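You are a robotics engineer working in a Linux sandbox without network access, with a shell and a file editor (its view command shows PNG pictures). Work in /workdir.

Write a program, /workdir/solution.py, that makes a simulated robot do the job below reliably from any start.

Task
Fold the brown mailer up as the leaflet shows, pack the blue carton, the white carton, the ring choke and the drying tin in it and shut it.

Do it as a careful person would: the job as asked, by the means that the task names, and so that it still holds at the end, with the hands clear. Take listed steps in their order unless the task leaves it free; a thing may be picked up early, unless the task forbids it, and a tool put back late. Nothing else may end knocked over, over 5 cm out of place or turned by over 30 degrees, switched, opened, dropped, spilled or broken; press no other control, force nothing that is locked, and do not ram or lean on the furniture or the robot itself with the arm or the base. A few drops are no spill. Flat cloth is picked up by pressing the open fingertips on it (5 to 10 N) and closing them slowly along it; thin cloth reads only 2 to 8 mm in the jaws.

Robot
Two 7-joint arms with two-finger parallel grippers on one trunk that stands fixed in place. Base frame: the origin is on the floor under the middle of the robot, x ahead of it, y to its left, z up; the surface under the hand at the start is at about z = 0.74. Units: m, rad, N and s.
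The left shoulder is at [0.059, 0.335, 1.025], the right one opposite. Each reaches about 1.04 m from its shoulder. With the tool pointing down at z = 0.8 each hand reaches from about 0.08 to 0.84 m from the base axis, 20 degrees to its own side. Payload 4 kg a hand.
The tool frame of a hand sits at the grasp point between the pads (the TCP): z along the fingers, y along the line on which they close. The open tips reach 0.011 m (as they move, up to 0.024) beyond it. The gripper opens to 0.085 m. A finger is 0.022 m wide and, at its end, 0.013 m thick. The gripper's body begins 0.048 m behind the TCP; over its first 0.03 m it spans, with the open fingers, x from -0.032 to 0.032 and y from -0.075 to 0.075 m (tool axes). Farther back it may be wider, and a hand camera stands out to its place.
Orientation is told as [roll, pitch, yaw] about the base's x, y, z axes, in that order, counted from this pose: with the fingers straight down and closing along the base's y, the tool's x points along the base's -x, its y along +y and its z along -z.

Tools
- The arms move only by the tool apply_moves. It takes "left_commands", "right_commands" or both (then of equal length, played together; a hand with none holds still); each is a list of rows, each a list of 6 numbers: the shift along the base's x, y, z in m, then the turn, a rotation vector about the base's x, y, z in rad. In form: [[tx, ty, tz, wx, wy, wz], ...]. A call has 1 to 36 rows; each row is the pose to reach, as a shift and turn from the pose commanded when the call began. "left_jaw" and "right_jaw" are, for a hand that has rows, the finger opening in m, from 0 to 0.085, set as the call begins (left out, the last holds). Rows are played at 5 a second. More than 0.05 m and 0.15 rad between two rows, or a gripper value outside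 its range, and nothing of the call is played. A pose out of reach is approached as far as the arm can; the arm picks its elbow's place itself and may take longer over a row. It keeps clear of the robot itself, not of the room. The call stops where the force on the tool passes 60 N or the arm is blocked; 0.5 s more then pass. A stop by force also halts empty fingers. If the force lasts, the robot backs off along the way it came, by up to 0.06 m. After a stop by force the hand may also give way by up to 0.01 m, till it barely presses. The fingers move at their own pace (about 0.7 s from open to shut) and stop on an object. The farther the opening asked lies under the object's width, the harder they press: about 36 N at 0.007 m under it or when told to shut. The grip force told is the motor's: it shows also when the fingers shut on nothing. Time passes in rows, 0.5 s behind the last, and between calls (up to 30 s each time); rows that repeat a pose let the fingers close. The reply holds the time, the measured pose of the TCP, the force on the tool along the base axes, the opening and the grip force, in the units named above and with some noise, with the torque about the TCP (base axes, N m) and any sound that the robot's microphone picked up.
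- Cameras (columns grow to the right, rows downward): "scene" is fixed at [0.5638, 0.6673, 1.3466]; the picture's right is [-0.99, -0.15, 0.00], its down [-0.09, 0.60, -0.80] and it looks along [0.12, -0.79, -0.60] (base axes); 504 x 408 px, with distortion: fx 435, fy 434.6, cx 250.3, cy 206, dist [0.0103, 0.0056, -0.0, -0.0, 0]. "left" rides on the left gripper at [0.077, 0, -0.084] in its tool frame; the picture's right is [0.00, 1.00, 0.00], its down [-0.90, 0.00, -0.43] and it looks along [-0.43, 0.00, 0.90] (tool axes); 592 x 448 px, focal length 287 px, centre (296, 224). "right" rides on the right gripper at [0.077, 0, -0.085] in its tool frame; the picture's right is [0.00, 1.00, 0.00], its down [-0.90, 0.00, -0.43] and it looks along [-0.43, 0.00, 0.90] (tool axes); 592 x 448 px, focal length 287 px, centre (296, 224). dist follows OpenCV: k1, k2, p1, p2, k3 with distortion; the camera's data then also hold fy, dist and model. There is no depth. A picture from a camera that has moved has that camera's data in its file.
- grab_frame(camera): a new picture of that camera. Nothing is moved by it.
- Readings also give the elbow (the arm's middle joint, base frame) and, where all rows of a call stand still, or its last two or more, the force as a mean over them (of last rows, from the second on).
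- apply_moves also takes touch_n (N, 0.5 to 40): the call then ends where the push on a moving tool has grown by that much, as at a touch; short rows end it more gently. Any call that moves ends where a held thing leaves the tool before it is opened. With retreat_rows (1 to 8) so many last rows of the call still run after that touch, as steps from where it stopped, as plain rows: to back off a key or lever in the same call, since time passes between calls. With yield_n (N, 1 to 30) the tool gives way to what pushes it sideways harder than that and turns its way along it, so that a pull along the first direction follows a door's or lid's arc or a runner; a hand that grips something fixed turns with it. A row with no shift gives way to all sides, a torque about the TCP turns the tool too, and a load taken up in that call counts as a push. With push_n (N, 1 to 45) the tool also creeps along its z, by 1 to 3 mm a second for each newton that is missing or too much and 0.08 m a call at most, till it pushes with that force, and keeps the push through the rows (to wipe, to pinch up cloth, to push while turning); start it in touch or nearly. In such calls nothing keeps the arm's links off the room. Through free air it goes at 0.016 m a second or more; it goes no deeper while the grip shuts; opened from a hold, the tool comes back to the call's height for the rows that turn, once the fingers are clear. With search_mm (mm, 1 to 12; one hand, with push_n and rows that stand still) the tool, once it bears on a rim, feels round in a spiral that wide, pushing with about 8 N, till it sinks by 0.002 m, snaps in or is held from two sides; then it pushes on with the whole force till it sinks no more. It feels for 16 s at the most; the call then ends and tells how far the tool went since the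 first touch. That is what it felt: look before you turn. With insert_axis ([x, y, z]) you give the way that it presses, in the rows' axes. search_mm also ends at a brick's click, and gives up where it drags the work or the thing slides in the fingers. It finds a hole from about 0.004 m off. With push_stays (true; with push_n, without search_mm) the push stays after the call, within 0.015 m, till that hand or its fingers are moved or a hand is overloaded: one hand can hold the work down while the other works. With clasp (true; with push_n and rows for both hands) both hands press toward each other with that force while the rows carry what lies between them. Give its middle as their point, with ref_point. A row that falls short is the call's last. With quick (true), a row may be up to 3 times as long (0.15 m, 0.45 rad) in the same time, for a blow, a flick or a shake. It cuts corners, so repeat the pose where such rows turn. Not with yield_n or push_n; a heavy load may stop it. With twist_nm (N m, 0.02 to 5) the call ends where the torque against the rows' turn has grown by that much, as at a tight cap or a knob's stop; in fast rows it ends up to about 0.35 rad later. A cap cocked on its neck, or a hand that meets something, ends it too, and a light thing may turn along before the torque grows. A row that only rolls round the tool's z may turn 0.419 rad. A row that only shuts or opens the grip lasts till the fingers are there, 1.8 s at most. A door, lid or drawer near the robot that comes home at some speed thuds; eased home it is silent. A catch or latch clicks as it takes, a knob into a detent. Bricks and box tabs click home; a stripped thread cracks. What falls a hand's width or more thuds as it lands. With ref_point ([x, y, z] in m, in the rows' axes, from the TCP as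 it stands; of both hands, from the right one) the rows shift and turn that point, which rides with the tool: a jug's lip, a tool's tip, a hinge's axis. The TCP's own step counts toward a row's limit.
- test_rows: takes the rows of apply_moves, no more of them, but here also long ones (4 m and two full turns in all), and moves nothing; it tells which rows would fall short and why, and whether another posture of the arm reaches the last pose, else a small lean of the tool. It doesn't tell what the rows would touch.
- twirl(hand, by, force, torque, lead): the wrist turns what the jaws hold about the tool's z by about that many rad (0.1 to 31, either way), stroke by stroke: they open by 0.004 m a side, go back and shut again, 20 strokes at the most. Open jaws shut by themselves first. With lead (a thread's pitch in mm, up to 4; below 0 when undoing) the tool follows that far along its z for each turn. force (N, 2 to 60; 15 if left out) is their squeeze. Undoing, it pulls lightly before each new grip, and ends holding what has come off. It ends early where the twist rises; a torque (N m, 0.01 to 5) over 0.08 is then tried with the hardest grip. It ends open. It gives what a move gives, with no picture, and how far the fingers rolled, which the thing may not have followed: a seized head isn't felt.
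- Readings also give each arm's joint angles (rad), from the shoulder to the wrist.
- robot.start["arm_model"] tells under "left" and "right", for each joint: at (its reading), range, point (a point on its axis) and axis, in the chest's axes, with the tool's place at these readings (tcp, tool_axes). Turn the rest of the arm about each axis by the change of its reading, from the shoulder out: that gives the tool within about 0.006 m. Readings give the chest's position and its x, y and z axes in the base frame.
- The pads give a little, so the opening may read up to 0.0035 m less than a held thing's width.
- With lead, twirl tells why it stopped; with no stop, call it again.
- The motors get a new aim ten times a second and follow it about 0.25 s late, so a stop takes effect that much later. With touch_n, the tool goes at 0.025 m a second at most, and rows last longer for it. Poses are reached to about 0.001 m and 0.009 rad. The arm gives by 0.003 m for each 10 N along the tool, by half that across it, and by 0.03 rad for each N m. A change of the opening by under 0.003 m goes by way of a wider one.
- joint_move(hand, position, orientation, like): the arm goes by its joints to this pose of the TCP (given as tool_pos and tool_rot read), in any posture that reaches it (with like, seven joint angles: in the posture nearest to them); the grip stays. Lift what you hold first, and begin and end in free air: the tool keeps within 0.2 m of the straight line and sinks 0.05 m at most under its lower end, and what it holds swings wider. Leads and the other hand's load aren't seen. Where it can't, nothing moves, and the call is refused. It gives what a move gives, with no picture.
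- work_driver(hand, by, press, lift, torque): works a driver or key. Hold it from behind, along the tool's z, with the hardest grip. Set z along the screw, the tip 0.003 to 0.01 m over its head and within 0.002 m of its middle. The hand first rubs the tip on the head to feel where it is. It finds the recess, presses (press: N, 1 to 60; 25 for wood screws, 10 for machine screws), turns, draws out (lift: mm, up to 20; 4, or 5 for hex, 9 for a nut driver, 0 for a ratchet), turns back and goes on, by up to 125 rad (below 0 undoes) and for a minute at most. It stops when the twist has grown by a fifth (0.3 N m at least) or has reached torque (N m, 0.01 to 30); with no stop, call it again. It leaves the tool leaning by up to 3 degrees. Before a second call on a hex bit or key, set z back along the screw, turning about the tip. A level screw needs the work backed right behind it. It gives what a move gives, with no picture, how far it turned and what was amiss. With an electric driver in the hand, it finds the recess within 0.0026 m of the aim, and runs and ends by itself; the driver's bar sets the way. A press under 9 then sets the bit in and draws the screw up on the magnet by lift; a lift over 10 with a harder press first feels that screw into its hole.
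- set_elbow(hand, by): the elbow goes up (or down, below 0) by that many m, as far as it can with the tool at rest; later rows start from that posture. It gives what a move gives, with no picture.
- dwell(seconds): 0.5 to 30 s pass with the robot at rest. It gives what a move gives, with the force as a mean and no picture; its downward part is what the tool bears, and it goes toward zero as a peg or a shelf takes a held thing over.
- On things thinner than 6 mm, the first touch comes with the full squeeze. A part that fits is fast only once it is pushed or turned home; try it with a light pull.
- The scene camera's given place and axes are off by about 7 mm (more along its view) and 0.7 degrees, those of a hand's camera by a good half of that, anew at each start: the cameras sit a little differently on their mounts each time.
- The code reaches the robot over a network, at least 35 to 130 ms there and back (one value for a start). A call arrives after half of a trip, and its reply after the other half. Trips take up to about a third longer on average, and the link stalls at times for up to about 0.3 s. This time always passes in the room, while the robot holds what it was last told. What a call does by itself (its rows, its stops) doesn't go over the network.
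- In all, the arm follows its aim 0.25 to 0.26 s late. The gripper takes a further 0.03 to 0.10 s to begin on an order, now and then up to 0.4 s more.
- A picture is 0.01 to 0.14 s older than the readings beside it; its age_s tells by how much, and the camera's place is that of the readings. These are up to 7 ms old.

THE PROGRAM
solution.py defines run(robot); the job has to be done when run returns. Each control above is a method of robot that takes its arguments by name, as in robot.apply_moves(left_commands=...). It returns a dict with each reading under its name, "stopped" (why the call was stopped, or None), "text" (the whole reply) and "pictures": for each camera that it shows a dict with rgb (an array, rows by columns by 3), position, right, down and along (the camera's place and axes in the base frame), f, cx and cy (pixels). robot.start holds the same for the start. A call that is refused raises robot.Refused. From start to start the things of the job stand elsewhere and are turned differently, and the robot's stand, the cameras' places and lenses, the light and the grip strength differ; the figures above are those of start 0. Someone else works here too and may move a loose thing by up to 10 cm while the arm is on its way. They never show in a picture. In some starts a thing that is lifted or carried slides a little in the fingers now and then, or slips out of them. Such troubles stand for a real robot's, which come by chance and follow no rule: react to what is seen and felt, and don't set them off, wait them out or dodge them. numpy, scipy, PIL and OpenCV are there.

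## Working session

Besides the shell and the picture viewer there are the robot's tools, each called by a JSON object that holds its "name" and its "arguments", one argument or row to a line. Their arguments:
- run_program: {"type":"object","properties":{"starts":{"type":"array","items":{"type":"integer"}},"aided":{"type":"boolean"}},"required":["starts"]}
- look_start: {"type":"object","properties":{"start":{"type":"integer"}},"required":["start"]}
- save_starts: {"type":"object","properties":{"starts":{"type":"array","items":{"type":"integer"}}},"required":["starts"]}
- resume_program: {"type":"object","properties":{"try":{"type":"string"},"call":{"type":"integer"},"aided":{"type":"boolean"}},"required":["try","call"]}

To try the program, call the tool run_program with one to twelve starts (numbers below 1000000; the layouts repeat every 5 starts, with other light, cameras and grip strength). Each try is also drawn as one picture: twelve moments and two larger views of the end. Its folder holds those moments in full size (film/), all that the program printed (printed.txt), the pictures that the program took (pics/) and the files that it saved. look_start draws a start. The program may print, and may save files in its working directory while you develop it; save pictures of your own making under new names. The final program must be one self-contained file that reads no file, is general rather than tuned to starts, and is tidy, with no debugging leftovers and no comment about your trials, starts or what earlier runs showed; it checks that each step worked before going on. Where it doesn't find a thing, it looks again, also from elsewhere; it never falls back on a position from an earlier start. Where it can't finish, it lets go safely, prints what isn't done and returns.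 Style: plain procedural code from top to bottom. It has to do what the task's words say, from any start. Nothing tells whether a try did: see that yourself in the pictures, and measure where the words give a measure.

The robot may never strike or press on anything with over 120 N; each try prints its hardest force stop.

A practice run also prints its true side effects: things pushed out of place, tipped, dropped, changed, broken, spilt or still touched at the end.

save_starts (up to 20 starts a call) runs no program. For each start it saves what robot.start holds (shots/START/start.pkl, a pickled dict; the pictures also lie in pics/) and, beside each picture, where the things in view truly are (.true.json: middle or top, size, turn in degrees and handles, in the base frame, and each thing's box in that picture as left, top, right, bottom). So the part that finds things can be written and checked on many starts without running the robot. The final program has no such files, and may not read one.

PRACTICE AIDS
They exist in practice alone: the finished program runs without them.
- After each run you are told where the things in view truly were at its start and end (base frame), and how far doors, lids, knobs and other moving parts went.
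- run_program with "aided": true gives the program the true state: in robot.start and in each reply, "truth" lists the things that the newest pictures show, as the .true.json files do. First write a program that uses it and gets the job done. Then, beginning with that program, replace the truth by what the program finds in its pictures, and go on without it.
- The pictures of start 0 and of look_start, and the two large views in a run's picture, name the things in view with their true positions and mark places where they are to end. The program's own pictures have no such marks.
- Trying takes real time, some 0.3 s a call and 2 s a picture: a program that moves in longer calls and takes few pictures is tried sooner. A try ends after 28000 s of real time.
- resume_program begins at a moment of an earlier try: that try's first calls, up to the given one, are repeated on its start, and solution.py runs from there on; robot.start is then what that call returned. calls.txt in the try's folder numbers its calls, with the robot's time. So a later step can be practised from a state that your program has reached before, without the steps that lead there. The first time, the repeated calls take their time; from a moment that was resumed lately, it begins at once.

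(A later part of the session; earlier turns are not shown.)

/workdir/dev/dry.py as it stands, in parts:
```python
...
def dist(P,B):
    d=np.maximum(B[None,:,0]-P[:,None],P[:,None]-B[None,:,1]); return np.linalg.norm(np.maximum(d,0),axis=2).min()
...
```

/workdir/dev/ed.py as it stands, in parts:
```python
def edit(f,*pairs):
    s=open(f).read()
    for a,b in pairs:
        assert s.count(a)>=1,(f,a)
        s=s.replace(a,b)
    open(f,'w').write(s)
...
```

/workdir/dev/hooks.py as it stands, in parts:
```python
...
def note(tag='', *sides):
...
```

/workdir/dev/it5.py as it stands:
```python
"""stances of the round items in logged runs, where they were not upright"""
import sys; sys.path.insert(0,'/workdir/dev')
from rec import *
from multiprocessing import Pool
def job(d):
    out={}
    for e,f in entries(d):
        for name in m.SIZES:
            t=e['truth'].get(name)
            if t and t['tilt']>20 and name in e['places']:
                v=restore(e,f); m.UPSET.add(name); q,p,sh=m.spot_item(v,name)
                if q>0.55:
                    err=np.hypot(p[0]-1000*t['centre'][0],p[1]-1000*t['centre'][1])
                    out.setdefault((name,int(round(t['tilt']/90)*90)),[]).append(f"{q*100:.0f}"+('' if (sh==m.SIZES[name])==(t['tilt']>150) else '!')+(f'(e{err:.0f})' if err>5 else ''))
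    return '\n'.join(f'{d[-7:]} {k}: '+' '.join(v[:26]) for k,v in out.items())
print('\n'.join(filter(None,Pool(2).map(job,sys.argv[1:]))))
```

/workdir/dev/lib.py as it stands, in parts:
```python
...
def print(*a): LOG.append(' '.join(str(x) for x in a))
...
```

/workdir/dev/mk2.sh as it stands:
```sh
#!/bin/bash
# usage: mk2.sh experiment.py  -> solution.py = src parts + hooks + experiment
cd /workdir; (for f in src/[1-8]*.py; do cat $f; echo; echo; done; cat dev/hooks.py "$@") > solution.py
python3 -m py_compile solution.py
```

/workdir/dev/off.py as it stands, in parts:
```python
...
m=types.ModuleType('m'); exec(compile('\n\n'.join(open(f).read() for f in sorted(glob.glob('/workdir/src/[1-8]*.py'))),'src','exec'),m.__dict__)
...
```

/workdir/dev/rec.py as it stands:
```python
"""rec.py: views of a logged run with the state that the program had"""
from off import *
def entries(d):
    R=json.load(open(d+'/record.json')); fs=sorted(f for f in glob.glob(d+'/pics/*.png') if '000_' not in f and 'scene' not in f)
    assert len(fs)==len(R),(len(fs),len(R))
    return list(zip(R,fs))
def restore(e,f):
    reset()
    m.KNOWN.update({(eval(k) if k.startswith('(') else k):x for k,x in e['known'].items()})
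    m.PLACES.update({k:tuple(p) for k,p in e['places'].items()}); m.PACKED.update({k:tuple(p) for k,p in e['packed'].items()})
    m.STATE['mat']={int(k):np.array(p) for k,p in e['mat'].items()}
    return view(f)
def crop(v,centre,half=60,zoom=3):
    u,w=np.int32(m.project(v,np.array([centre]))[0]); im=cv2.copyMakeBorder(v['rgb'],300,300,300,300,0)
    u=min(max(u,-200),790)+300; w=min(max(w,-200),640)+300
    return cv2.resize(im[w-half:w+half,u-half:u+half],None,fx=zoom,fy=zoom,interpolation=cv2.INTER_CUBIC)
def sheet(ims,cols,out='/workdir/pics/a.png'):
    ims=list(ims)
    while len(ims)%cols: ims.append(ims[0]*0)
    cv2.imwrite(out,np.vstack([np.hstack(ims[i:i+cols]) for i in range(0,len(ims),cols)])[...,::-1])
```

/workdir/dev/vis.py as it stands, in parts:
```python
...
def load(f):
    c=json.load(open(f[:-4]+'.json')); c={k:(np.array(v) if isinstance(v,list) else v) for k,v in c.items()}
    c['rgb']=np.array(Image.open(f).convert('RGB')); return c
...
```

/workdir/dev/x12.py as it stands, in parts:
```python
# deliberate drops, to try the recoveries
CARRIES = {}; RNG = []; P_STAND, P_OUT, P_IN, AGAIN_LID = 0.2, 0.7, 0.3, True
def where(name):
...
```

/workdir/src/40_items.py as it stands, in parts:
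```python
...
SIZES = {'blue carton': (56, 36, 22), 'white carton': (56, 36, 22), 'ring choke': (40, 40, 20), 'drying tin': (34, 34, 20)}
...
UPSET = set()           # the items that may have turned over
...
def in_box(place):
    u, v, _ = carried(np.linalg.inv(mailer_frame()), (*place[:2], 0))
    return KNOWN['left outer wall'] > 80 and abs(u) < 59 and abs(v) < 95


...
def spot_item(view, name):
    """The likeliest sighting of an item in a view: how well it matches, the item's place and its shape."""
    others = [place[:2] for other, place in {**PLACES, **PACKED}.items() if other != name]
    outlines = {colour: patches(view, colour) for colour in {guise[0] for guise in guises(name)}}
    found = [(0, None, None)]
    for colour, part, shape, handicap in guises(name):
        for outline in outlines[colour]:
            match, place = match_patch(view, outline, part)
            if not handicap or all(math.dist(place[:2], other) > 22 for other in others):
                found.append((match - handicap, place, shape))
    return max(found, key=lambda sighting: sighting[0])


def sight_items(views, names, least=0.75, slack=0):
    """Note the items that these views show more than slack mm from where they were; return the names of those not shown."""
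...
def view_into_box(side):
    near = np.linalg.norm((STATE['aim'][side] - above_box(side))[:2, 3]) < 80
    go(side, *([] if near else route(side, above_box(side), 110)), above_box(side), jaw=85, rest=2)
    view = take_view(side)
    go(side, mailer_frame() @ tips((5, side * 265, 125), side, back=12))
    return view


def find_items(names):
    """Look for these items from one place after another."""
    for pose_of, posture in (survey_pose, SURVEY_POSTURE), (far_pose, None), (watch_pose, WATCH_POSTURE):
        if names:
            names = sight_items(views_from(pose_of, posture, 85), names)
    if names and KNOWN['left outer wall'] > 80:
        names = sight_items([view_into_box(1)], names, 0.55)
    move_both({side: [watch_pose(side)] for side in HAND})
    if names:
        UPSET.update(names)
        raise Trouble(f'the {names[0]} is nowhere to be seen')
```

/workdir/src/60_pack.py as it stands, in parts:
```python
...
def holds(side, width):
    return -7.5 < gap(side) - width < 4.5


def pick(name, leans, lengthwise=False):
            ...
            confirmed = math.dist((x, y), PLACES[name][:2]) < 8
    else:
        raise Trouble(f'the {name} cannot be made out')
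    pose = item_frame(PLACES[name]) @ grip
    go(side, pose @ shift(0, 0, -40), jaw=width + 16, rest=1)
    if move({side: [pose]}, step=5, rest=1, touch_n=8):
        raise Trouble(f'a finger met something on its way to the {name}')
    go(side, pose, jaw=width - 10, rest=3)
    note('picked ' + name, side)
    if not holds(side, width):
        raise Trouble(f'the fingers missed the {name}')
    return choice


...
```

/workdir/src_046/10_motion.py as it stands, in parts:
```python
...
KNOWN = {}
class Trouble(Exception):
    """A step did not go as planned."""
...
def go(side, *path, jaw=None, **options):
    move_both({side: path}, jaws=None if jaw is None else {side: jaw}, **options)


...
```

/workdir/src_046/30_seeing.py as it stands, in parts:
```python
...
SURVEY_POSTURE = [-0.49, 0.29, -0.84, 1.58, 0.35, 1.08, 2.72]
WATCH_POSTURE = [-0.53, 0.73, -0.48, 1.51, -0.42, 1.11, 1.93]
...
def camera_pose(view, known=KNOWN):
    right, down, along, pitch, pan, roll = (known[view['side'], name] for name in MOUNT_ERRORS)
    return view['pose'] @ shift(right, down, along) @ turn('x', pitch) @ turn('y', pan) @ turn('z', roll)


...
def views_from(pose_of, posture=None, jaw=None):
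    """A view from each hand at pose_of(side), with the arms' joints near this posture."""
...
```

```bash
cd /workdir && sed -n 150,215p runs/054_start86/log.txt | cut -c1-420; cat dev/hooks.py | head -70; sed -n 395,420p runs/054_start86/calls.txt | cut -c1-250
```

```text
STEP [347] pack_item ['ring choke'] 0
  see [349] ring choke 0.92 [660, 300, 29]  [ 0.1  0.3 -0. ]
[352] 789s picked ring choke | l [101, 301, 8] F[0.0, -0.2, 0.4] w36.7 e0.36 | LBE=89.5 LFE=89.5 LIW=86.4 LOW=89.5 RIW=85.9 ROW=89.5 RWT=93.3 M[558, -1, 741] y0 t0
   !355 apply_moves  heard: thud heard: thud
DROP at v=132 tilt -3 ring choke [31, 121, 10] yaw -128.0 tilt 0
Trying to pack the ring choke: (dropped).
STEP [357] pack_item ['ring choke'] 1
LOOK [364] 809s q=0.08 (559,-0,0.1) [1.  0.6 0.1] FW=87 BW=90
  see [364] ring choke 0.92 [591, 120, 30]  [ 0.7 -1.1 -0. ]
  see [367] ring choke 0.91 [590, 120, 30]  [ 0.4 -0.6 -0. ]
  see [367] drying tin 0.82 [796, -295, 89]  [ 3.4 -0.3 -0. ]
  see [370] ring choke 0.94 [590, 120, 2]  [ 0.3 -1.5 -0. ]
[373] 829s picked ring choke | l [32, 119, 8] F[-0.3, -0.5, 2.4] w37.1 e0.47 | BW=88.1 FW=87.5 LBE=89.5 LIW=86.5 LOW=89.5 LWT=92.8 RWT=93.3 M[558, -1, 741] y0 t0
[375] 836s down | l [103, 280, 13] F[-0.6, 0.5, 2.6] w37.1 e0.42 | LBE=89.5 LIW=86.5 LOW=89.5 LWT=92.8 RBE=89.5 RIW=85.9 ROW=89.5 RWT=93.3 M[558, -1, 741] y0 t0
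  see [379] ring choke 0.93 [660, 277, 44]  [ 0.8  0.4 -0. ]
[382] 849s picked ring choke | l [101, 278, 8] F[0.2, -0.1, 1.2] w36.9 e0.34 | LBE=89.5 LIW=86.5 LOW=89.5 LWT=92.8 RIW=85.9 ROW=89.5 RWT=93.3 M[558, -1, 741] y0 t0
   !384 apply_moves stopped in row 21 (left hand): the force on the tool changed by as much as was asked; the commanded pose now lies on the row's lin
[384] 859s down | l [-17, -1, 11] F[0.5, -0.6, -0.2] w36.9 e0.18 | BW=88.1 FW=87.5 LBE=89.5 LIW=86.5 LOW=89.5 LWT=92.8 RIW=85.9 ROW=89.5 RWT=93.3 M[558, -1, 741] y0 t0
  see [389] ring choke 0.97 [542, -1, 43]  [ 1.  -0.4 -0. ]
PACKED ring choke [-17.0, -1.0] 43 (40, 40, 20) true [-18, -1, 13] yaw -114.0 tilt 0
LOOK [393] 870s q=0.07 (559,-1,-0.2) [ 0.6 -0.2 -0.2] FW=87 BW=91
STEP [393] pack_item ['drying tin'] 0
  see [395] drying tin 0.90 [794, -295, 110]  [ 1.3 -0.3 -0. ]
[398] 881s picked drying tin | r [236, -293, 9] F[-0.8, -0.1, 0.5] w33.8 e-0.34 | BW=88.1 FW=87.5 LOW=89.5 LWT=92.8 RBE=89.5 RIW=85.9 M[558, -1, 741] y0 t0
   !402 set_elbow  right hand out of reach, approached as far as the arm can: row 1
   !402 set_elbow [0.3416, -0.4272, 1.321]
   !403 apply_moves [0.3042, -0.5959, 1.2436]
   !404 set_elbow  right hand out of reach, approached as far as the arm can: row 1
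   !404 set_elbow [0.3043, -0.5939, 1.2463]
   !405 set_elbow  right hand out of reach, approached as far as the arm can: row 1
   !405 set_elbow [0.3043, -0.5939, 1.2463]
   !406 apply_moves stopped in row 4 (right hand): the arm was blocked (upper arm on something outside); the commanded pose is now the measured one the right upper arm leant on something, up to 34 N: 
   !406 apply_moves [0.2822, -0.6431, 1.1979]
   !407 set_elbow stopped (right hand): the arm was blocked (upper arm on something outside); the commanded pose is now the measured one right hand out of reach, approached as far as the arm can: row 1 the right upper arm leant on something, up to 34 N:  stopped (right hand): the arm was blocked (upper arm on something outside); the commanded pose is now the measur
   !407 set_elbow [0.2793, -0.6442, 1.1968]
   !408 apply_moves stopped in row 1 (right hand): the arm was blocked (upper arm on something outside); the commanded pose is now the measured one the right upper arm leant on something, up to 39 N: 
   !408 apply_moves [0.2806, -0.6431, 1.1984]
   !409 set_elbow stopped (right hand): the arm was blocked (upper arm on something outside); the commanded pose is now the measured one right hand out of reach, approached as far as the arm can: row 1 the right upper arm leant on something, up to 54 N:  stopped (right hand): the arm was blocked (upper arm on something outside); the commanded pose is now the measur
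   !409 set_elbow [0.2805, -0.6457, 1.199]
   !410 apply_moves stopped in row 1 (right hand): the arm was blocked (upper arm on something outside); the commanded pose is now the measured one the right upper arm leant on something, up to 33 N: 
   !410 apply_moves [0.276, -0.6459, 1.1971]
   !411 set_elbow stopped (right hand): the arm was blocked (upper arm on something outside); the commanded pose is now the measured one right hand out of reach, approached as far as the arm can: row 1 the right upper arm leant on something, up to 61 N:  stopped (right hand): the arm was blocked (upper arm on something outside); the commanded pose is now the measur
   !411 set_elbow [0.2786, -0.6443, 1.1995]
   !412 apply_moves stopped in row 1 (right hand): the arm was blocked (upper arm on something outside); the commanded pose is now the measured one the right upper arm leant on something, up to 35 N: 
   !412 apply_moves [0.2804, -0.6458, 1.1984]
Trying to pack the drying tin: a hand did not get through: stopped in row 1 (right hand): the arm was blocked (upper arm on something outside); the commanded pose is now the measured one.
STEP [412] pack_item ['drying tin'] 1
   !413 set_elbow  right hand out of reach, approached as far as the arm can: row 1 the right upper arm leant on something, up to 13 N: 
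   !413 set_elbow [0.285, -0.6257, 1.2198]
   !414 apply_moves [0.285, -0.6257, 1.2198]
   !415 set_elbow  right hand out of reach, approached as far as the arm can: row 1
   !415 set_elbow [0.3333, -0.4836, 1.3058]
LOOK [422] 924s q=0.07 (559,-1,-0.1) [ 0.8  0.  -0.1] FW=87 BW=91
  see [425] drying tin 0.83 [654, -260, 110]  [ 2.1 -0.4 -0. ]
  see [428] drying tin 0.91 [653, -260, 122]  [ 1.3 -0.   0. ]
[431] 943s picked drying tin | r [95, -259, 8] F[-0.4, -0.1, -0.1] w33.1 e-0.26 | BW=88.1 LOW=89.5 LWT=92.8 RBE=89.5 RIW=85.9 ROW=89.5 RWT=93.3 M[558, -1, 741] y0 t0
   !433 apply_moves stopped in row 21 (right hand): the force on the tool changed by as much as was asked; the commanded pose now lies on the row's li
[433] 953s down | r [28, -1, 11] F[0.4, -0.5, 0.9] w33.1 e-0.15 | BW=88.1 FW=87.5 LOW=89.5 LWT=92.8 RBE=89.5 RIW=85.9 ROW=89.5 RWT=93.3 M[558, -1, 741] y0 t0
  see [438] drying tin 0.90 [587, -2, 145]  [ 1.2  0.1 -0. ]
PACKED drying tin [28.0, -1.0] 145 (34, 34, 20) true [27, -1, 13] yaw 145.0 tilt 0
LOOK [442] 965s q=0.07 (559,-1,0.0) [0.9 0.2 0. ] FW=87 BW=90
STEP [442] fold_wing [-1] 0
[447] 975s pinched | l [62, -39, 166] F[-0.6, -0.1, 2.6] w3.5 e0.21 | BW=88.1 LWT=92.8 RBE=89.5 RIW=85.9 ROW=89.5 RWT=93.3 M[558, -1, 741] y0 t0
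[449] 983s wing 90 | r [27, -93, 130] F[1.3, -1.1, 0.4] w0.0 e-0.45 | l [61, -40, 166] F[-1.6, 0.4, 3.6] w3.5 e0.20 | BW=88.1 RBE=89.5 RFE=89.5 RIW=86.0 RLW=89.0 ROW=89.5 RWT=93.3 M[557, -1, 741] y-1 t0
[450] 985s wing 157 | r [35, -60, 129] F[-1.9, -0.4, -0.3] w0.0 e-0.43 | l [63, -39, 166] F[1.0, 0.6, 3.2] w3.5 e0.20 | BW=88.0 RBE=89.5 RFE=89.5 RIW=86.0 RLW=155.0 ROW=89.5 RWT=93.3 TF=1.7 M[558, -1, 742] y0 t0
LOOK [458] 1002s q=0.06 (558,-0,-0.5) [ 0.3  0.7 -0.5] FW=87 BW=90 RLW=88(89)


# ---- dev hooks
import builtins
LOG = []
def print(*a): LOG.append(' '.join(str(x) for x in a))
def short(n): return ''.join(w[0] for w in n[13:].split()).upper()
TR = {}; SHOW = ''
def absorb(r):
    if 'truth' in r:
        TR.clear()
        for t in r['truth']: TR[short(t['name']) if 'now' in t else t['name']] = t
def ang(n): return TR[n]['now'] if n in TR else None
def true_frame():
    t = TR['brown mailer']; return flat_pose(t['centre'][0] * 1000, t['centre'][1] * 1000, t['yaw'] + 90)
def note(tag='', *sides):
    r = STATE['reply']; absorb(r); B = STATE.get('B', np.eye(4)); m = TR.get('brown mailer')
    s = f"[{STATE['robot'].n}] {r['time']:.0f}s {tag}"
    for side in sides:
        p = (np.linalg.inv(B) @ measured(side) @ shift(0, 0, finger_length(gap(side))))[:3, 3]
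        h = HAND[side]; F = r[h + '_force']
        s += f" | {h[0]} {np.round(p).astype(int).tolist()} F{np.round(F, 1).tolist()} w{gap(side):.1f} e{r[h + '_elbow'][1]:.2f}"
    s += ' | ' + ' '.join(sorted(f"{k}={t['now']:.1f}" for k, t in TR.items() if 'now' in t and abs(t['now']) > 1.5 and (k.startswith(tuple(x for x in SHOW if x != 'L')) or k in SHOW or not SHOW)))
    if m: s += f" M{[round(c * 1000) for c in m['centre']]} y{m['yaw'] + 90:.0f} t{m['tilt']}"
    print(s)
def snap(*cams):
    for c in cams:
        r = STATE['robot'].grab_frame(camera=c); absorb(r)
        if 'truth' in r: STATE['reply'] = dict(STATE['reply'], truth=r['truth'])
BASEKEYS = {'stopped', 'text', 'time', 'truth', 'pictures', 'chest position', 'chest axes', 'arm_model'} | {h + '_' + k for h in ('left', 'right') for k in ('tool_pos', 'tool_rot', 'force', 'torque', 'gripper_width', 'grasp_force', 'joint angles', 'elbow', 'mean force')}
class Spy:
    def __init__(s, robot): s.r = robot; s.start = robot.start; s.Refused = robot.Refused; s.n = 0
    def __getattr__(s, name):
        def f(**k):
            r = getattr(s.r, name)(**k); s.n += 1; absorb(r)
            odd = [f'{a}: {str(v)[:90]}' for a, v in r.items() if a not in BASEKEYS and not any(x in a for x in ('allow a turn', 'so far', 'mean force', 'stopped in', 'still pressing', 'taken'))]
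            odd += [l[:100] for l in r.get('text', '').split('\n') if any(w in l.lower() for w in ('click', 'sound', 'thud', 'heard', 'crack'))]
            if odd or r.get('stopped'): print(f'   !{s.n}', name, (r.get('stopped') or '')[:130], *odd)
            if 'right_elbow' in r and name != 'grab_frame':
                if (r['right_elbow'][1] < -0.52 and 'right_commands' in k) or name == 'set_elbow': print(f'   !{s.n}', name, r['right_elbow'])
                for h in ('left', 'right'):
                    q = np.array(r[h + '_joint angles']); m = np.minimum(q - [-3.054, -2.199, -3.054, 0.035, -3.054, -2.042, -3.054], [3.054, 2.199, 3.054, 2.531, 3.054, 2.042, 3.054] - q)
                    if m.min() < 0.04 and h + '_commands' in k: print(f'   !{s.n} limit', h, m.argmin() + 1)
            return r
        return f
_run = run
def run(robot):
    try:
        robot = Spy(robot); absorb(robot.start); main(robot)
    except Exception as e:
        import traceback; print(traceback.format_exc()[-900:])
    finally:
        open('log.txt', 'w').write('\n'.join(LOG) + '\n')
        builtins.print('\n'.join(l[:110] for l in LOG if l.startswith(('Trying', 'Not done', 'The mailer', 'Traceback', 'MOVED')))[-900:])
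def main(robot): _run(robot)
395 875.5 s grab_frame
396 877.0 s apply_moves
397 879.5 s apply_moves
398 881.4 s apply_moves
399 882.8 s apply_moves
400 884.3 s apply_moves
401 885.7 s apply_moves
402 889.2 s set_elbow
403 890.6 s apply_moves
404 891.6 s set_elbow
405 892.5 s set_elbow
406 893.8 s apply_moves
407 894.5 s set_elbow
408 895.4 s apply_moves
409 896.5 s set_elbow
410 897.2 s apply_moves
411 897.9 s set_elbow
412 899.0 s apply_moves
413 903.3 s set_elbow
414 905.2 s apply_moves
415 909.7 s set_elbow
416 911.8 s apply_moves
417 912.8 s apply_moves
418 914.0 s apply_moves
419 922.2 s joint_move
420 923.5 s apply_moves
```

```bash
cd /workdir && cat src/30_seeing.py | sed -n 1,177p | grep -n "def \|POSTURE" ; grep -n "blocked" runs/05[234]_*/log.txt | cut -c1-170 | head -30; cat dev/el2.py; cat dev/el.py
```

```text
3:SURVEY_POSTURE = [-0.49, 0.29, -0.84, 1.58, 0.35, 1.08, 2.72]
4:WATCH_POSTURE = [-0.53, 0.73, -0.48, 1.51, -0.42, 1.11, 1.93]
8:def take_view(side):
26:def camera_pose(view, known=KNOWN):
31:def project(view, points, known=KNOWN):
36:def sampled(image, pixels):
42:def silhouette(view, solids, known=KNOWN):
51:def fit_solids(views, masks, solids_of, guess, spread, scales):
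57:    def errors(values):
62:    def blurred(values, scale):
77:def card_mask(view):
85:def watch_pose(side):
90:def survey_pose(side):
95:def far_pose(side):
100:def views_from(pose_of, posture=None, jaw=None):
110:def misfit(views, known):
121:def wrong_pixels(views, known):
125:def fit_mailer(views, guess, spread, scales=(16, 16, 8, 8, 4, 4, 2, 2)):
130:def search_mailer(views):
141:def measure_mailer(views, expected):
156:def look_at_mailer(expected):
159:        views = views_from(watch_pose, WATCH_POSTURE)
165:        search_mailer(views_from(survey_pose, SURVEY_POSTURE))
169:def find_edge(views):
runs/052_start66/log.txt:111:   !238 apply_moves stopped in row 13 (right hand): the arm was blocked; the commanded pose is now the measured one the right upper arm leant
runs/052_start66/log.txt:113:   !239 set_elbow stopped (right hand): the arm was blocked (upper arm on something outside); the commanded pose is now the measured one righ
runs/052_start66/log.txt:115:   !240 apply_moves stopped in row 4 (right hand): the arm was blocked (upper arm on something outside); the commanded pose is now the measur
runs/052_start66/log.txt:218:   !457 apply_moves stopped in row 21 (right hand): the arm was blocked (upper arm on something outside); the commanded pose is now the measu
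runs/052_start66/log.txt:252:   !532 apply_moves stopped in row 12 (right hand): the arm was blocked (upper arm on something outside); the commanded pose is now the measu
runs/052_start66/log.txt:254:   !533 set_elbow stopped (right hand): the arm was blocked (upper arm on something outside); the commanded pose is now the measured one righ
runs/052_start66/log.txt:265:   !554 apply_moves stopped in row 12 (right hand): the arm was blocked (upper arm on something outside); the commanded pose is now the measu
runs/052_start67/log.txt:98:   !212 apply_moves stopped in row 14 (right hand): the arm was blocked (upper arm on something outside); the commanded pose is now the measur
runs/052_start67/log.txt:115:   !235 apply_moves stopped in row 12 (right hand): the arm was blocked (upper arm on something outside); the commanded pose is now the measu
runs/052_start67/log.txt:129:   !257 apply_moves stopped in row 12 (right hand): the arm was blocked (upper arm on something outside); the commanded pose is now the measu
runs/052_start67/log.txt:144:   !279 apply_moves stopped in row 12 (right hand): the arm was blocked (upper arm on something outside); the commanded pose is now the measu
runs/052_start67/log.txt:160:   !301 apply_moves stopped in row 12 (right hand): the arm was blocked (upper arm on something outside); the commanded pose is now the measu
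runs/052_start68/log.txt:103:   !219 apply_moves stopped in row 22 (right hand): the arm was blocked (upper arm on something outside); the commanded pose is now the measu
runs/052_start69/log.txt:104:   !222 apply_moves stopped in row 17 (right hand): the arm was blocked (upper arm on something outside); the commanded pose is now the measu
runs/052_start69/log.txt:199:   !413 apply_moves stopped in row 19 (right hand): the arm was blocked (upper arm on something outside); the commanded pose is now the measu
runs/052_start69/log.txt:203:   !415 apply_moves stopped in row 6 (right hand): the arm was blocked (upper arm on something outside); the commanded pose is now the measur
runs/052_start70/log.txt:110:   !235 apply_moves stopped in row 17 (right hand): the arm was blocked (upper arm on something outside); the commanded pose is now the measu
runs/052_start70/log.txt:114:   !237 apply_moves stopped in row 4 (right hand): the arm was blocked (upper arm on something outside); the commanded pose is now the measur
runs/052_start70/log.txt:184:   !374 apply_moves stopped in row 19 (right hand): the arm was blocked (upper arm on something outside); the commanded pose is now the measu
runs/052_start71/log.txt:110:   !238 apply_moves stopped in row 13 (right hand): the arm was blocked (upper arm on something outside); the commanded pose is now the measu
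runs/052_start71/log.txt:211:   !453 apply_moves stopped in row 23 (right hand): the arm was blocked (upper arm on something outside); the commanded pose is now the measu
runs/053_start83/log.txt:114:   !238 set_elbow stopped (right hand): the arm was blocked (upper arm on something outside); the commanded pose is now the measured one righ
runs/053_start83/log.txt:225:   !477 apply_moves stopped in row 4 (right hand): the arm was blocked (upper arm on something outside); the commanded pose is now the measur
runs/053_start83/log.txt:227:   !478 set_elbow stopped (right hand): the arm was blocked (upper arm on something outside); the commanded pose is now the measured one righ
runs/053_start83/log.txt:229:   !479 set_elbow stopped (right hand): the arm was blocked (upper arm on something outside); the commanded pose is now the measured one righ
runs/053_start83/log.txt:231:   !480 apply_moves stopped in row 2 (right hand): the arm was blocked (upper arm on something outside); the commanded pose is now the measur
runs/053_start83/log.txt:233:   !481 set_elbow stopped (right hand): the arm was blocked (upper arm on something outside); the commanded pose is now the measured one righ
runs/053_start83/log.txt:235:   !482 apply_moves stopped in row 2 (right hand): the arm was blocked; the commanded pose is now the measured one the right upper arm leant 
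runs/053_start83/log.txt:237:   !483 set_elbow stopped (right hand): the arm was blocked (upper arm on something outside); the commanded pose is now the measured one righ
runs/053_start83/log.txt:239:   !484 apply_moves stopped in row 4 (right hand): the arm was blocked (upper arm on something outside); the commanded pose is now the measur
"""Monte Carlo: right elbow and reach while an item that lies anywhere is packed"""
from el import *
from multiprocessing import Pool
E=min(json.load(open('runs/052_start70/record.json')),key=lambda e:abs(e['call']-208))
def job(i):
    rng=np.random.default_rng(i); f=setup(E); name=list(m.SIZES)[rng.integers(4)]; m.UPSET.add(name)
    m.PLACES.clear(); m.note=lambda *a:None; m.bear_down=lambda *a,**k:True
    g=m.guises(name); m.SHAPES[name]=shape=g[rng.integers(len(g))][2]
    while True:
        m.PLACES[name]=p=(rng.uniform(505,830),-rng.uniform(110,460),rng.uniform(0,180))
        u,v,_=m.carried(np.linalg.inv(m.mailer_frame()),m.item_corners(name,p)).T
        if abs(v).min()>101 or u.min()>62: break
    L=[]; _p=m.deliver
    def d(n,s,w,goal): L.append(f"{m.STATE['aim'][s][:3,3].round()[:2]}{m.STATE['aim'][s][:3,2].round(1)}s{m.spin_of(s,m.STATE['aim'][s]):.0f}->{goal[:2,3].round()}{goal[:3,2].round(1)}s{m.spin_of(s,goal):.0f}"); _p(n,s,w,goal)
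    m.deliver=d; m.push_aside=lambda *a:None
    try: m.put_in_box(name); r=''
    except m.Trouble as t: r=str(t)
    m.deliver=_p
    return f.low,f.err,f.lim,name,shape,np.round(p).tolist(),r,L
R=Pool(2).map(job,range(int(sys.argv[1])))
print('low',np.percentile([r[0] for r in R],[0,2,5,10,25,50]).round(3),'moves',np.bincount([len(r[7]) for r in R]))
for r in R:
    if r[0]<-0.585 or r[1]>0.003 or r[6] or len(r[7])>3: print(f'{r[0]:.2f} {r[1]*1000:.0f}',*r[2:7],*r[7][:2])
"""elbow prediction for put_aside / put_in_box with the differential IK"""
import sys; sys.path.insert(0,'/workdir/dev')
from rec import *
import dry, kin
class Arm(dry.Fake):
    def apply_moves(s,**k):
        s.n+=1; P0=dict(s.P)
        for h in kin.AM:
            if h+'_jaw' in k: s.w[h]=k[h+'_jaw']*1000
            for row in map(np.array,k.get(h+'_commands',[])):
                s.P[h]=(P0[h][0]+row[:3],dry.Rot.from_rotvec(row[3:]).as_matrix()@P0[h][1])
                s.q[h],e=kin.ik(h,*s.P[h],s.q[h],30); s.err=max(s.err,e)
                if h=='right': s.low=min(s.low,kin.fk(h,s.q[h],True)[2][3][1])
                lim=np.array(kin.AM[h]['range']); mm=np.minimum(s.q[h]-lim[:,0],lim[:,1]-s.q[h])
                if mm.min()<0.03: s.lim.add(int(mm.argmin())+1)
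        return s.reply()
def setup(e):
    f=Arm(0); f.low=0; f.err=0; f.lim=set(); m.begin(f)
    m.KNOWN.update({(eval(k) if k.startswith('(') else k):x for k,x in e['known'].items()})
    m.PLACES.update({k:tuple(p) for k,p in e['places'].items()}); m.PACKED.update({k:tuple(p) for k,p in e['packed'].items()})
    for s in m.HAND: m.take_posture(s,m.watch_pose(s),m.WATCH_POSTURE)
    m.take_view=lambda s:None; m.sight_items=lambda *a:[]; m.holds=lambda *a:True
    return f
if __name__=='__main__':
  for s,call,name,shape in ((66,528,'drying tin',(34,20,34)),(67,231,'blue carton',(36,22,56)),(70,231,'blue carton',None)):
    e=min(json.load(open(f'runs/052_start{s}/record.json')),key=lambda e:abs(e['call']-call)); f=setup(e)
    if shape: m.SHAPES[name]=shape
    else: m.SHAPES[name]=(56,22,36)
    m.note=lambda tag,side:print(' ',tag,side,'spin',round(m.spin_of(side,m.STATE['aim'][side])),m.STATE['aim'][side][:3,3].round(),'z',m.STATE['aim'][side][:3,2].round(2),'elbow',f.reply()['right_elbow'].round(2),'low',round(f.low,2),f.lim,f.q['right'].round(2))
    print(s,e['call'],m.PLACES[name]); m.put_aside(name)
  print(np.round(kin.AM['right']['range'],2))
```

```bash
cd /workdir && for s in 85 88; do echo == $s; grep -n "DROP\|Trying\|see \[\|PACKED" runs/054_start$s/log.txt | tail -14 | cut -c1-170; done; python3 -W ignore dev/it5.py runs/054_start85 runs/054_start88 runs/054_start92 runs/054_start87
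```

```text
== 85
178:Trying to pack the ring choke: the ring choke is nowhere to be seen.
181:  see [419] ring choke 0.71 [627, 304, 105] (40, 20, 40) [-0.3 -1.4  0. ] tilt 95 z [0.73, 0.788]
182:  see [419] drying tin 0.88 [726, -274, 98]  [ 2.5 -0.2 -0. ]
184:  see [432] ring choke 0.59 [526, -101, 6]  [-101.3 -406.5    0. ] tilt 95 z [0.73, 0.788]
185:Trying to pack the ring choke: no hand can get at the ring choke.
188:  see [439] ring choke 0.74 [625, 306, 88] (40, 20, 40) [-1.7  0.9 -0. ] tilt 95 z [0.73, 0.788]
189:  see [439] drying tin 0.87 [727, -274, 90]  [ 3.2  0.3 -0. ]
190:Trying to pack the ring choke: the ring choke is nowhere to be seen.
193:  see [455] ring choke 0.73 [626, 307, 88] (40, 20, 40) [-1.4  1.5 -0. ] tilt 95 z [0.73, 0.788]
194:  see [455] drying tin 0.91 [726, -274, 91]  [ 2.2  0.1 -0. ]
196:Trying to pack the ring choke: the ring choke is nowhere to be seen.
199:  see [475] ring choke 0.72 [627, 304, 105] (40, 20, 40) [-0.4 -1.1  0. ] tilt 95 z [0.73, 0.788]
200:  see [475] drying tin 0.88 [727, -274, 90]  [ 2.9  0.2 -0. ]
203:Trying to pack the ring choke: the ring choke is nowhere to be seen.
== 88
195:  see [429] drying tin 0.67 [598, -232, 49]  [-0.4  1.9  0. ] tilt 90 z [0.733, 0.781]
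198:Trying to pack the drying tin: the drying tin is nowhere to be seen.
201:  see [448] drying tin 0.66 [598, -232, 29]  [-0.2  2.3  0. ] tilt 90 z [0.733, 0.781]
202:Trying to pack the drying tin: the drying tin is nowhere to be seen.
205:  see [464] drying tin 0.66 [597, -232, 49]  [-0.7  2.   0. ] tilt 90 z [0.733, 0.781]
207:Trying to pack the drying tin: the drying tin is nowhere to be seen.
210:  see [484] drying tin 0.68 [598, -232, 47]  [0.4 1.8 0. ] tilt 90 z [0.733, 0.781]
214:Trying to pack the drying tin: the drying tin is nowhere to be seen.
217:  see [501] drying tin 0.68 [598, -232, 46]  [0.3 2.3 0. ] tilt 90 z [0.733, 0.781]
218:Trying to pack the drying tin: the drying tin is nowhere to be seen.
221:  see [519] drying tin 0.67 [596, -231, 29]  [-2.1  3.1  0. ] tilt 90 z [0.733, 0.781]
223:Trying to pack the drying tin: the drying tin is nowhere to be seen.
226:  see [537] drying tin 0.68 [596, -231, 29]  [-1.9  2.8  0. ] tilt 90 z [0.733, 0.781]
227:Trying to pack the drying tin: the drying tin is nowhere to be seen.
start85 ('blue carton', 180): 97 98 97 97 97
start85 ('ring choke', 90): 75 75 94!(e7) 75 73 71 59!(e419) 74 73 72
start88 ('blue carton', 90): 91 93 95
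start88 ('white carton', 180): 93 94 97 87(e7)
start88 ('drying tin', 90): 77 68 67! 66! 66! 68! 68! 67! 68!
start92 ('white carton', 90): 90 93
start92 ('white carton', 180): 97 96 98 97 96
start92 ('drying tin', 90): 81! 64(e8) 80! 82! 63(e9) 82! 80! 64(e8) 80! 81! 65(e8) 80! 82! 62(e10) 81! 80! 63!(e10) 80! 79! 63(e9) 79!
start87 ('ring choke', 90): 83 82 71
start87 ('ring choke', 180): 86 87 85
start87 ('drying tin', 90): 78(e161) 72(e115) 79(e7) 67 70(e9) 77(e161) 74(e115) 77(e161) 76(e8) 79(e7) 77!(e113) 77!(e10) 77(e161) 73(e8) 74(e160) 68(e8) 77(e161) 73(e8) 59(e8) 70(e8) 77(e161) 72(e115) 77(e161) 71(e115) 70(e8) 76(e160)
```

```bash
cd /workdir && for s in 92 87; do echo == $s; grep -n "DROP\|Trying\|see \[\|PACKED\|picked" runs/054_start$s/log.txt | tail -26 | cut -c1-150; done
```

```text
== 92
203:Trying to pack the drying tin: the fingers missed the drying tin.
206:  see [476] drying tin 0.80 [594, -231, 50]  [-0.8  0.4  0. ] tilt 90 z [0.733, 0.78]
207:  see [479] drying tin 0.64 [603, -233, 163] (34, 20, 34) [ 7.9 -2.4  0. ] tilt 90 z [0.733, 0.78]
208:  see [483] drying tin 0.80 [595, -231, 24]  [-0.1  0.3  0. ] tilt 90 z [0.733, 0.78]
209:[488] 1025s picked drying tin | r [40, -236, 7] F[-0.4, 0.1, 0.4] w24.6 e-0.23 | LBE=89.5 LIW=86.5 LOW=89.5 LWT=92.8 RBE=89.5 RIW=85.8 ROW=89.5 RW
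210:Trying to pack the drying tin: the fingers missed the drying tin.
213:  see [498] drying tin 0.81 [594, -231, -9]  [-0.6  0.2  0. ] tilt 90 z [0.733, 0.78]
214:  see [501] drying tin 0.65 [603, -233, 164] (34, 20, 34) [ 7.9 -2.3  0. ] tilt 90 z [0.733, 0.78]
215:  see [505] drying tin 0.80 [595, -230, 24]  [0.2 0.6 0. ] tilt 90 z [0.733, 0.78]
216:[510] 1073s picked drying tin | r [40, -236, 8] F[0.2, 0.0, -0.5] w24.3 e-0.23 | LBE=89.5 LIW=86.5 LOW=89.5 LWT=92.8 RBE=89.5 RIW=85.8 ROW=89.5 RW
217:Trying to pack the drying tin: the fingers missed the drying tin.
220:  see [520] drying tin 0.82 [596, -230, 55]  [1.  0.8 0. ] tilt 90 z [0.733, 0.78]
221:  see [523] drying tin 0.62 [604, -233, 165] (34, 20, 34) [ 9.5 -2.1  0. ] tilt 90 z [0.733, 0.78]
222:  see [527] drying tin 0.81 [595, -231, -11]  [-0.1  0.2  0. ] tilt 90 z [0.733, 0.78]
223:[532] 1121s picked drying tin | r [41, -235, 7] F[-0.4, -0.1, -0.1] w24.5 e-0.23 | LBE=89.5 LIW=86.5 LOW=89.5 LWT=92.8 RBE=89.5 RIW=85.8 ROW=89.5 
224:Trying to pack the drying tin: the fingers missed the drying tin.
227:  see [542] drying tin 0.80 [595, -231, 0]  [0.3 0.  0. ] tilt 90 z [0.733, 0.78]
228:  see [545] drying tin 0.63 [605, -234, 33]  [10.  -2.7  0. ] tilt 90 z [0.733, 0.78]
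229:  see [549] drying tin 0.80 [595, -231, 33]  [0.3 0.3 0. ] tilt 90 z [0.733, 0.78]
230:[554] 1169s picked drying tin | r [40, -237, 7] F[-0.1, 0.2, -0.3] w24.3 e-0.23 | LBE=89.5 LIW=86.5 LOW=89.5 LWT=92.8 RBE=89.5 RIW=85.8 ROW=89.5 R
231:Trying to pack the drying tin: the fingers missed the drying tin.
234:  see [564] drying tin 0.79 [595, -230, 33]  [0.2 0.8 0. ] tilt 90 z [0.733, 0.78]
235:  see [567] drying tin 0.63 [604, -234, 163] (34, 20, 34) [ 8.7 -2.9  0. ] tilt 90 z [0.733, 0.78]
236:  see [571] drying tin 0.79 [595, -230, 9]  [0.3 0.9 0. ] tilt 90 z [0.733, 0.78]
237:[576] 1219s picked drying tin | r [41, -235, 7] F[0.3, -0.7, -0.4] w24.4 e-0.23 | LBE=89.5 LIW=86.5 LOW=89.5 LWT=92.8 RBE=89.5 RIW=85.8 ROW=89.5 R
238:Trying to pack the drying tin: the fingers missed the drying tin.
== 87
222:  see [513] drying tin 0.78 [544, 27, -4] (34, 20, 34) [-46.4 153.7  -0. ] tilt 90 z [0.735, 0.779]
223:  see [513] drying tin 0.74 [597, -124, 95] (34, 20, 34) [ 7.2  3.  -0. ] tilt 90 z [0.735, 0.779]
224:  see [517] drying tin 0.58 [590, -133, 156] (34, 20, 34) [ 0.2 -6.5 -0. ] tilt 90 z [0.735, 0.779]
225:  see [523] drying tin 0.67 [594, -120, 29]  [3.8 7.2 0. ] tilt 90 z [0.735, 0.779]
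227:  see [533] drying tin 0.77 [543, 27, -6] (34, 20, 34) [-46.6 153.9  -0. ] tilt 90 z [0.735, 0.779]
228:  see [533] drying tin 0.78 [545, -21, 1] (34, 20, 34) [-45.3 105.5  -0. ] tilt 90 z [0.735, 0.779]
229:  see [536] drying tin 0.77 [542, 24, 0] (34, 20, 34) [-48.5 150.6  -0. ] tilt 90 z [0.735, 0.779]
230:Trying to pack the drying tin: no hand can get at the drying tin.
233:  see [540] drying tin 0.77 [544, 28, -8] (34, 20, 34) [-46.3 154.6  -0. ] tilt 90 z [0.735, 0.779]
234:  see [540] drying tin 0.76 [598, -125, 97] (34, 20, 34) [ 7.6  1.9 -0. ] tilt 90 z [0.735, 0.779]
235:  see [543] drying tin 0.69 [596, -121, 78] (34, 20, 34) [6.  5.6 0. ] tilt 90 z [0.735, 0.779]
237:  see [549] drying tin 0.78 [544, 27, -8] (34, 20, 34) [-46.3 154.1  -0. ] tilt 90 z [0.735, 0.779]
238:  see [549] drying tin 0.72 [545, -21, 9] (34, 20, 34) [-44.8 105.9   0. ] tilt 90 z [0.735, 0.779]
241:  see [554] drying tin 0.59 [590, -134, 155] (34, 20, 34) [ 0.2 -6.7 -0. ] tilt 90 z [0.735, 0.779]
242:  see [562] drying tin 0.68 [596, -122, 77] (34, 20, 34) [6.2 5.4 0. ] tilt 90 z [0.735, 0.779]
244:  see [570] drying tin 0.77 [543, 27, 1] (34, 20, 34) [-46.6 154.3  -0. ] tilt 90 z [0.735, 0.779]
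245:  see [570] drying tin 0.74 [597, -124, 97] (34, 20, 34) [ 6.8  3.  -0. ] tilt 90 z [0.735, 0.779]
248:[576] 1286s picked drying tin | l [-16, 29, 31] F[0.9, -0.9, -0.2] w24.0 e0.09 | BW=87.2 FW=88.3 LBE=89.5 LFE=89.5 LIW=86.5 LOW=89.5 LWT=92.8 RIW=
249:Trying to pack the drying tin: the fingers missed the drying tin.
252:  see [583] drying tin 0.77 [543, 27, -8] (34, 20, 34) [-46.7 153.7  -0. ] tilt 90 z [0.735, 0.779]
253:  see [583] drying tin 0.72 [545, -21, 9] (34, 20, 34) [-44.9 105.5   0. ] tilt 90 z [0.735, 0.779]
254:  see [588] drying tin 0.67 [596, -122, 72] (34, 20, 34) [6.  5.1 0. ] tilt 90 z [0.735, 0.779]
256:  see [596] drying tin 0.77 [544, 27, -8] (34, 20, 34) [-46.4 153.5  -0. ] tilt 90 z [0.735, 0.779]
257:  see [596] drying tin 0.72 [545, -21, 12] (34, 20, 34) [-44.8 105.9   0. ] tilt 90 z [0.735, 0.779]
258:  see [600] drying tin 0.60 [590, -133, 155] (34, 20, 34) [ 0.1 -6.4 -0. ] tilt 90 z [0.735, 0.779]
259:Trying to pack the drying tin: the drying tin is not in the box.
```

```bash
cd /workdir && rm -rf src_054 && cp -r src src_054 && cat dev/ed.py && python3 - <<'P'
import sys; sys.path.insert(0,'dev')
import re
def sub(f,a,b):
    s=open(f).read(); assert s.count(a)==1,(f,a,s.count(a)); open(f,'w').write(s.replace(a,b))
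sub('src/40_items.py','''            if not handicap or all(math.dist(place[:2], other) > 22 for other in others):
                found.append((match - handicap, place, shape))
''','''            hidden = in_box(place) and math.dist(place[:2], camera_pose(view)[:2, 3]) > 150
            if not handicap or not hidden and all(math.dist(place[:2], other) > 22 for other in others):
                found.append((match - handicap, place, shape))
''')
sub('src/40_items.py','''    """Look for these items from one place after another."""
    for pose_of, posture in (survey_pose, SURVEY_POSTURE), (far_pose, None), (watch_pose, WATCH_POSTURE):
        if names:
            names = sight_items(views_from(pose_of, posture, 85), names)
    if names and KNOWN['left outer wall'] > 80:
        names = sight_items([view_into_box(1)], names, 0.55)
''','''    """Look for these items from one place after another; in the end a poorer match will do."""
    views = []
    for pose_of, posture in (survey_pose, SURVEY_POSTURE), (far_pose, None), (watch_pose, WATCH_POSTURE):
        if names:
            views += views_from(pose_of, posture, 85)
            names = sight_items(views[-2:], names)
    if names and KNOWN['left outer wall'] > 80:
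        names = sight_items(views + [view_into_box(1)], names, 0.55)
    else:
        names = sight_items(views, names, 0.65)
''')
sub('src/60_pack.py','''    note('picked ' + name, side)
    if not holds(side, width):
        raise Trouble(f'the fingers missed the {name}')
    return choice
''','''    if not holds(side, width) and name in UPSET and 'carton' not in name:      # it may stand on its rim
        width = SIZES[name][2]
        go(side, pose, jaw=width - 10, rest=3)
    note('picked ' + name, side)
    if not holds(side, width):
        raise Trouble(f'the fingers missed the {name}')
    return side, grip, width
''')
P
sed -n 43,52p src/60_pack.py; sed -n 83,110p src/30_seeing.py
```

```text
def edit(f,*pairs):
    s=open(f).read()
    for a,b in pairs:
        assert s.count(a)>=1,(f,a)
        s=s.replace(a,b)
    open(f,'w').write(s)
def replace_def(f,name,text):
    import re
    s=open(f).read(); a=s.index(f'def {name}('); m=re.search(r'\n\n\n\S',s[a:]); b=a+m.start()+1 if m else len(s)
    open(f,'w').write(s[:a]+text.strip('\n')+'\n'+s[b:] if text else s[:a]+s[b+2:])


def choose_grip(name, place, leans, lengthwise=False):
    """The handiest way to take an item: the side, the tool's pose in the item's frame and the width; or None."""
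    length, width, height = SHAPES[name]
    turns = [(angle, width, 0) for angle in (0, 180)]
    if 'carton' not in name:
        turns += [(angle, length, 0) for angle in range(0, 360, 15)]
    elif lengthwise:
        turns += [(angle, length, 0) for angle in (90, 270)] + [(angle, width, off) for angle in (0, 180) for off in (14 - length / 2, length / 2 - 14)]


def watch_pose(side):
    """From here a hand's camera sees the whole mailer, and the hand is clear of it."""
    return mailer_frame() @ tips((10, side * 240, 175), side, out=40, spin=90)


def survey_pose(side):
    """From here a hand's camera sees its half of the table."""
    return flat_pose(545, side * 270, 0) @ tips((0, 0, 310), side, back=18)


def far_pose(side):
    """From here a hand's camera looks down on the far part of the table."""
    return flat_pose(730, side * 280, 0) @ tips((0, 0, 210), side, back=25, spin=180)


def views_from(pose_of, posture=None, jaw=None):
    """A view from each hand at pose_of(side), with the arms' joints near this posture."""
    why = move({side: [pose_of(side)] for side in HAND}, jaws=jaw and dict.fromkeys(HAND, jaw), rest=2)
    for side in HAND:
        if posture and (why or np.abs(reading(side, 'joint angles') - posture).max() > 0.35):
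            take_posture(side, pose_of(side), posture)
            wait(0.5)
    return [take_view(side) for side in HAND]


def misfit(views, known):
```

```bash
cd /workdir && python3 - <<'P'
import sys; sys.path.insert(0,'dev')
from ed import edit
edit('src/40_items.py',('''        names = sight_items(views + [view_into_box(1)], names, 0.55)
    else:
        names = sight_items(views, names, 0.65)
''','''        views.append(view_into_box(1))
    names = sight_items(views, names, 0.55)
'''))
P
head -20 dev/off.py; cat > dev/it6.py <<'P'
"""best match over the last views of a logged run, for the item that was being packed"""
import sys; sys.path.insert(0,'/workdir/dev')
from rec import *
from multiprocessing import Pool
def job(d):
    E=entries(d)[-20:]; out=[]
    name=[n for n in m.SIZES if n in E[-1][0]['places']][0]
    for e,f in E:
        v=restore(e,f); m.UPSET.add(name); q,p,sh=m.spot_item(v,name)
        if q>0.5: out.append(f"{e['call']}:{q:.2f}@{p[0]:.0f},{p[1]:.0f}{'' if sh==m.SIZES[name] else 'S'}")
    return f'{d[-7:]} {name} '+' '.join(out)
print('\n'.join(Pool(2).map(job,sys.argv[1:])))
P
bash dev/mk2.sh dev/x10.py; python3 -W ignore dev/it6.py runs/054_start{85,87,88,90,92} runs/053_start{76,77,79,80,81,83}; cp clean_047.py solution.py
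```

```text
"""helpers for offline vision tests"""
import sys, json, time, numpy as np, cv2, pickle, glob, os
sys.path.insert(0,'/workdir'); sys.path.insert(0,'/workdir/dev')
import types
m=types.ModuleType('m'); exec(compile('\n\n'.join(open(f).read() for f in sorted(glob.glob('/workdir/src/[1-8]*.py'))),'src','exec'),m.__dict__)
from vis import load
class Player:
    def __init__(s): s.start=pickle.load(open('/workdir/shots/0/start.pkl','rb')); s.next=None
    def grab_frame(s,camera): return {'pictures':{camera:s.next}}
P=Player()
def reset(): m.begin(P)
def view(f):
    P.next=load(f); v=m.take_view(1 if 'left' in f else -1); v['rgb']=P.next['rgb']; v['file']=f; return v
def overlay(views,solids,known=None,masks=None,out='/workdir/pics/a.png',cols=3,scale=1):
    ims=[]
    for i,v in enumerate(views):
        im=v['rgb'].copy(); S=m.silhouette(v,solids[i] if isinstance(solids,tuple) else solids,known[i] if isinstance(known,tuple) else known or m.KNOWN)
        if masks is not None: im[np.isnan(masks[i])]=im[np.isnan(masks[i])]//2+np.uint8([0,0,90])
        cs,_=cv2.findContours(S,cv2.RETR_LIST,cv2.CHAIN_APPROX_NONE); cv2.drawContours(im,cs,-1,(255,0,0),1); ims.append(im[::-1,::-1])
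    while len(ims)%cols: ims.append(ims[0]*0)multiprocessing.pool.RemoteTraceback: 
"""
Traceback (most recent call last):
  File "/workdir/dev/it6.py", line 7, in job
    name=[n for n in m.SIZES if n in E[-1][0]['places']][0]
         ~~~~~~~~~~~~~~~~~~~~~~~~~~~~~~~~~~~~~~~~~~~~~~~^^^
IndexError: list index out of range
"""

The above exception was the direct cause of the following exception:

Traceback (most recent call last):
  File "/workdir/dev/it6.py", line 12, in <module>
    print('\n'.join(Pool(2).map(job,sys.argv[1:])))
                    ~~~~~~~~~~~^^^^^^^^^^^^^^^^^^
IndexError: list index out of range
```

```bash
cd /workdir && python3 -W ignore dev/it6.py runs/054_start{85,87,88,90,92} runs/053_start{76,77,79,81,83}
```

```text
start85 ring choke 447:0.52@537,49 454:0.73@626,307S 467:0.52@538,49 474:0.72@627,304S 483:0.53@538,50
start87 drying tin 549:0.68@597,-123S 553:0.59@590,-134S 562:0.68@596,-122S 570:0.74@597,-124S 583:0.72@598,-123S 588:0.67@596,-122S 596:0.71@597,-123S 599:0.60@590,-133S
start88 drying tin 519:0.67@596,-231 537:0.68@596,-231
start90 blue carton 314:0.67@558,-56 321:0.67@558,-56 324:0.73@580,-62 332:0.67@557,-57 340:0.68@559,-57 345:0.74@579,-62 353:0.67@559,-57
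start92 drying tin 520:0.82@596,-230 523:0.62@604,-233S 527:0.81@595,-231 542:0.80@595,-231 545:0.63@605,-234 549:0.80@595,-231 564:0.79@595,-230 567:0.63@604,-234S 571:0.79@595,-230
start76 drying tin 521:0.66@542,74 524:0.64@546,75 525:0.81@598,-231S 528:0.59@602,-235S 534:0.67@541,74 537:0.65@544,74 538:0.82@598,-231S 541:0.58@602,-234S 547:0.67@541,74 550:0.63@543,74 551:0.80@598,-231S 554:0.58@602,-234S 560:0.65@541,74 563:0.63@544,74 564:0.81@598,-230S 567:0.58@602,-235S
start77 ring choke 329:0.76@547,118S 332:0.85@545,115S 336:0.78@545,118S 339:0.85@545,115S 343:0.77@547,118S 346:0.84@545,116S 350:0.77@547,118S 353:0.84@545,115S 357:0.77@547,118S 360:0.84@545,115S
start79 ring choke 429:0.83@532,149 432:0.84@531,149 442:0.83@532,149 448:0.85@531,149 458:0.83@532,149 461:0.85@531,149 471:0.82@532,149 474:0.86@531,149
start81 ring choke 414:0.78@595,241S 418:0.85@593,240S 427:0.80@595,241S 431:0.82@598,235 440:0.80@594,241S 444:0.84@592,240S 453:0.80@594,241S 457:0.84@598,235
start83 drying tin 
```

```bash
cd /workdir && python3 - <<'P'
import sys; sys.path.insert(0,'dev')
from ed import edit
edit('src/40_items.py',('''            hidden = in_box(place) and math.dist(place[:2], camera_pose(view)[:2, 3]) > 150
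            if not handicap or not hidden and all(math.dist(place[:2], other) > 22 for other in others):
''','''            behind_wall = in_box(place) and math.dist(place[:2], camera_pose(view)[:2, 3]) > 165
            if not behind_wall and (not handicap or all(math.dist(place[:2], other) > 22 for other in others)):
'''))
P
cat > /tmp/cd.py <<'P'
import sys; sys.path.insert(0,'/workdir/dev')
from rec import *
import math
# horizontal camera distance for in-box sightings
for d in sys.argv[1:]:
    out=[]
    for e,f in entries(d):
        if e['call']<200: continue
        js=json.load(open(f.replace('.png','.json')))
        m.KNOWN.update({(eval(k) if k.startswith('(') else k):x for k,x in e['known'].items()})
        pos=np.array(js['position'])*1000
        for n,p in e['places'].items():
            t=e['truth'].get(n)
            if t and m.in_box(1000*np.array(t['centre'])): out.append(round(math.dist(pos[:2],1000*np.array(t['centre'][:2]))))
    print(d[-7:],sorted(out))
P
python3 -W ignore /tmp/cd.py runs/054_start{84,86,89,91,93,87}
```

```text
start84 [72, 113, 114, 123]
start86 [74, 108, 115, 120]
start89 [74, 102, 108, 116, 121, 221, 266, 281, 327]
start91 [76, 113, 117, 120, 121, 122, 188, 188, 243, 292, 313, 314, 353, 391]
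start93 [73, 103, 111, 114, 119, 211, 232, 267, 274, 275, 292, 301, 326]
start87 [75, 113, 116]
```

```bash
cd /workdir && sed -e "s/P_STAND, P_OUT, P_IN, AGAIN_LID = 0.2, 0.7, 0.3, True/P_STAND, P_OUT, P_IN, AGAIN_LID = 1.0, -1.0, 0.0, False/" -e "s/r < P_STAND \* (side > 0 or name == \"drying tin\")/'carton' not in name and (side > 0 or name == \"drying tin\")/" dev/x12.py > dev/x13.py && diff dev/x12.py dev/x13.py; bash dev/mk2.sh dev/x10.py && python3 -W ignore dev/dry.py 2 2>&1 | tail -4; bash dev/mk2.sh dev/x10.py dev/x13.py
```

```text
2c2
< CARRIES = {}; RNG = []; P_STAND, P_OUT, P_IN, AGAIN_LID = 0.2, 0.7, 0.3, True
---
> CARRIES = {}; RNG = []; P_STAND, P_OUT, P_IN, AGAIN_LID = 1.0, -1.0, 0.0, False
13c13
<     if n == 1 and r < P_STAND * (side > 0 or name == "drying tin"):
---
>     if n == 1 and 'carton' not in name and (side > 0 or name == "drying tin"):
call 285 {'left lid': 3, 'hands': 9} ['shut_lid:1320', 'release_box:1180', 'rise:228']
call 287 {'right lid': 0} ['look_around:1357', 'look_at_mailer:475', 'views_from:418']
The mailer is folded, packed and shut.
calls 287 time 641
```

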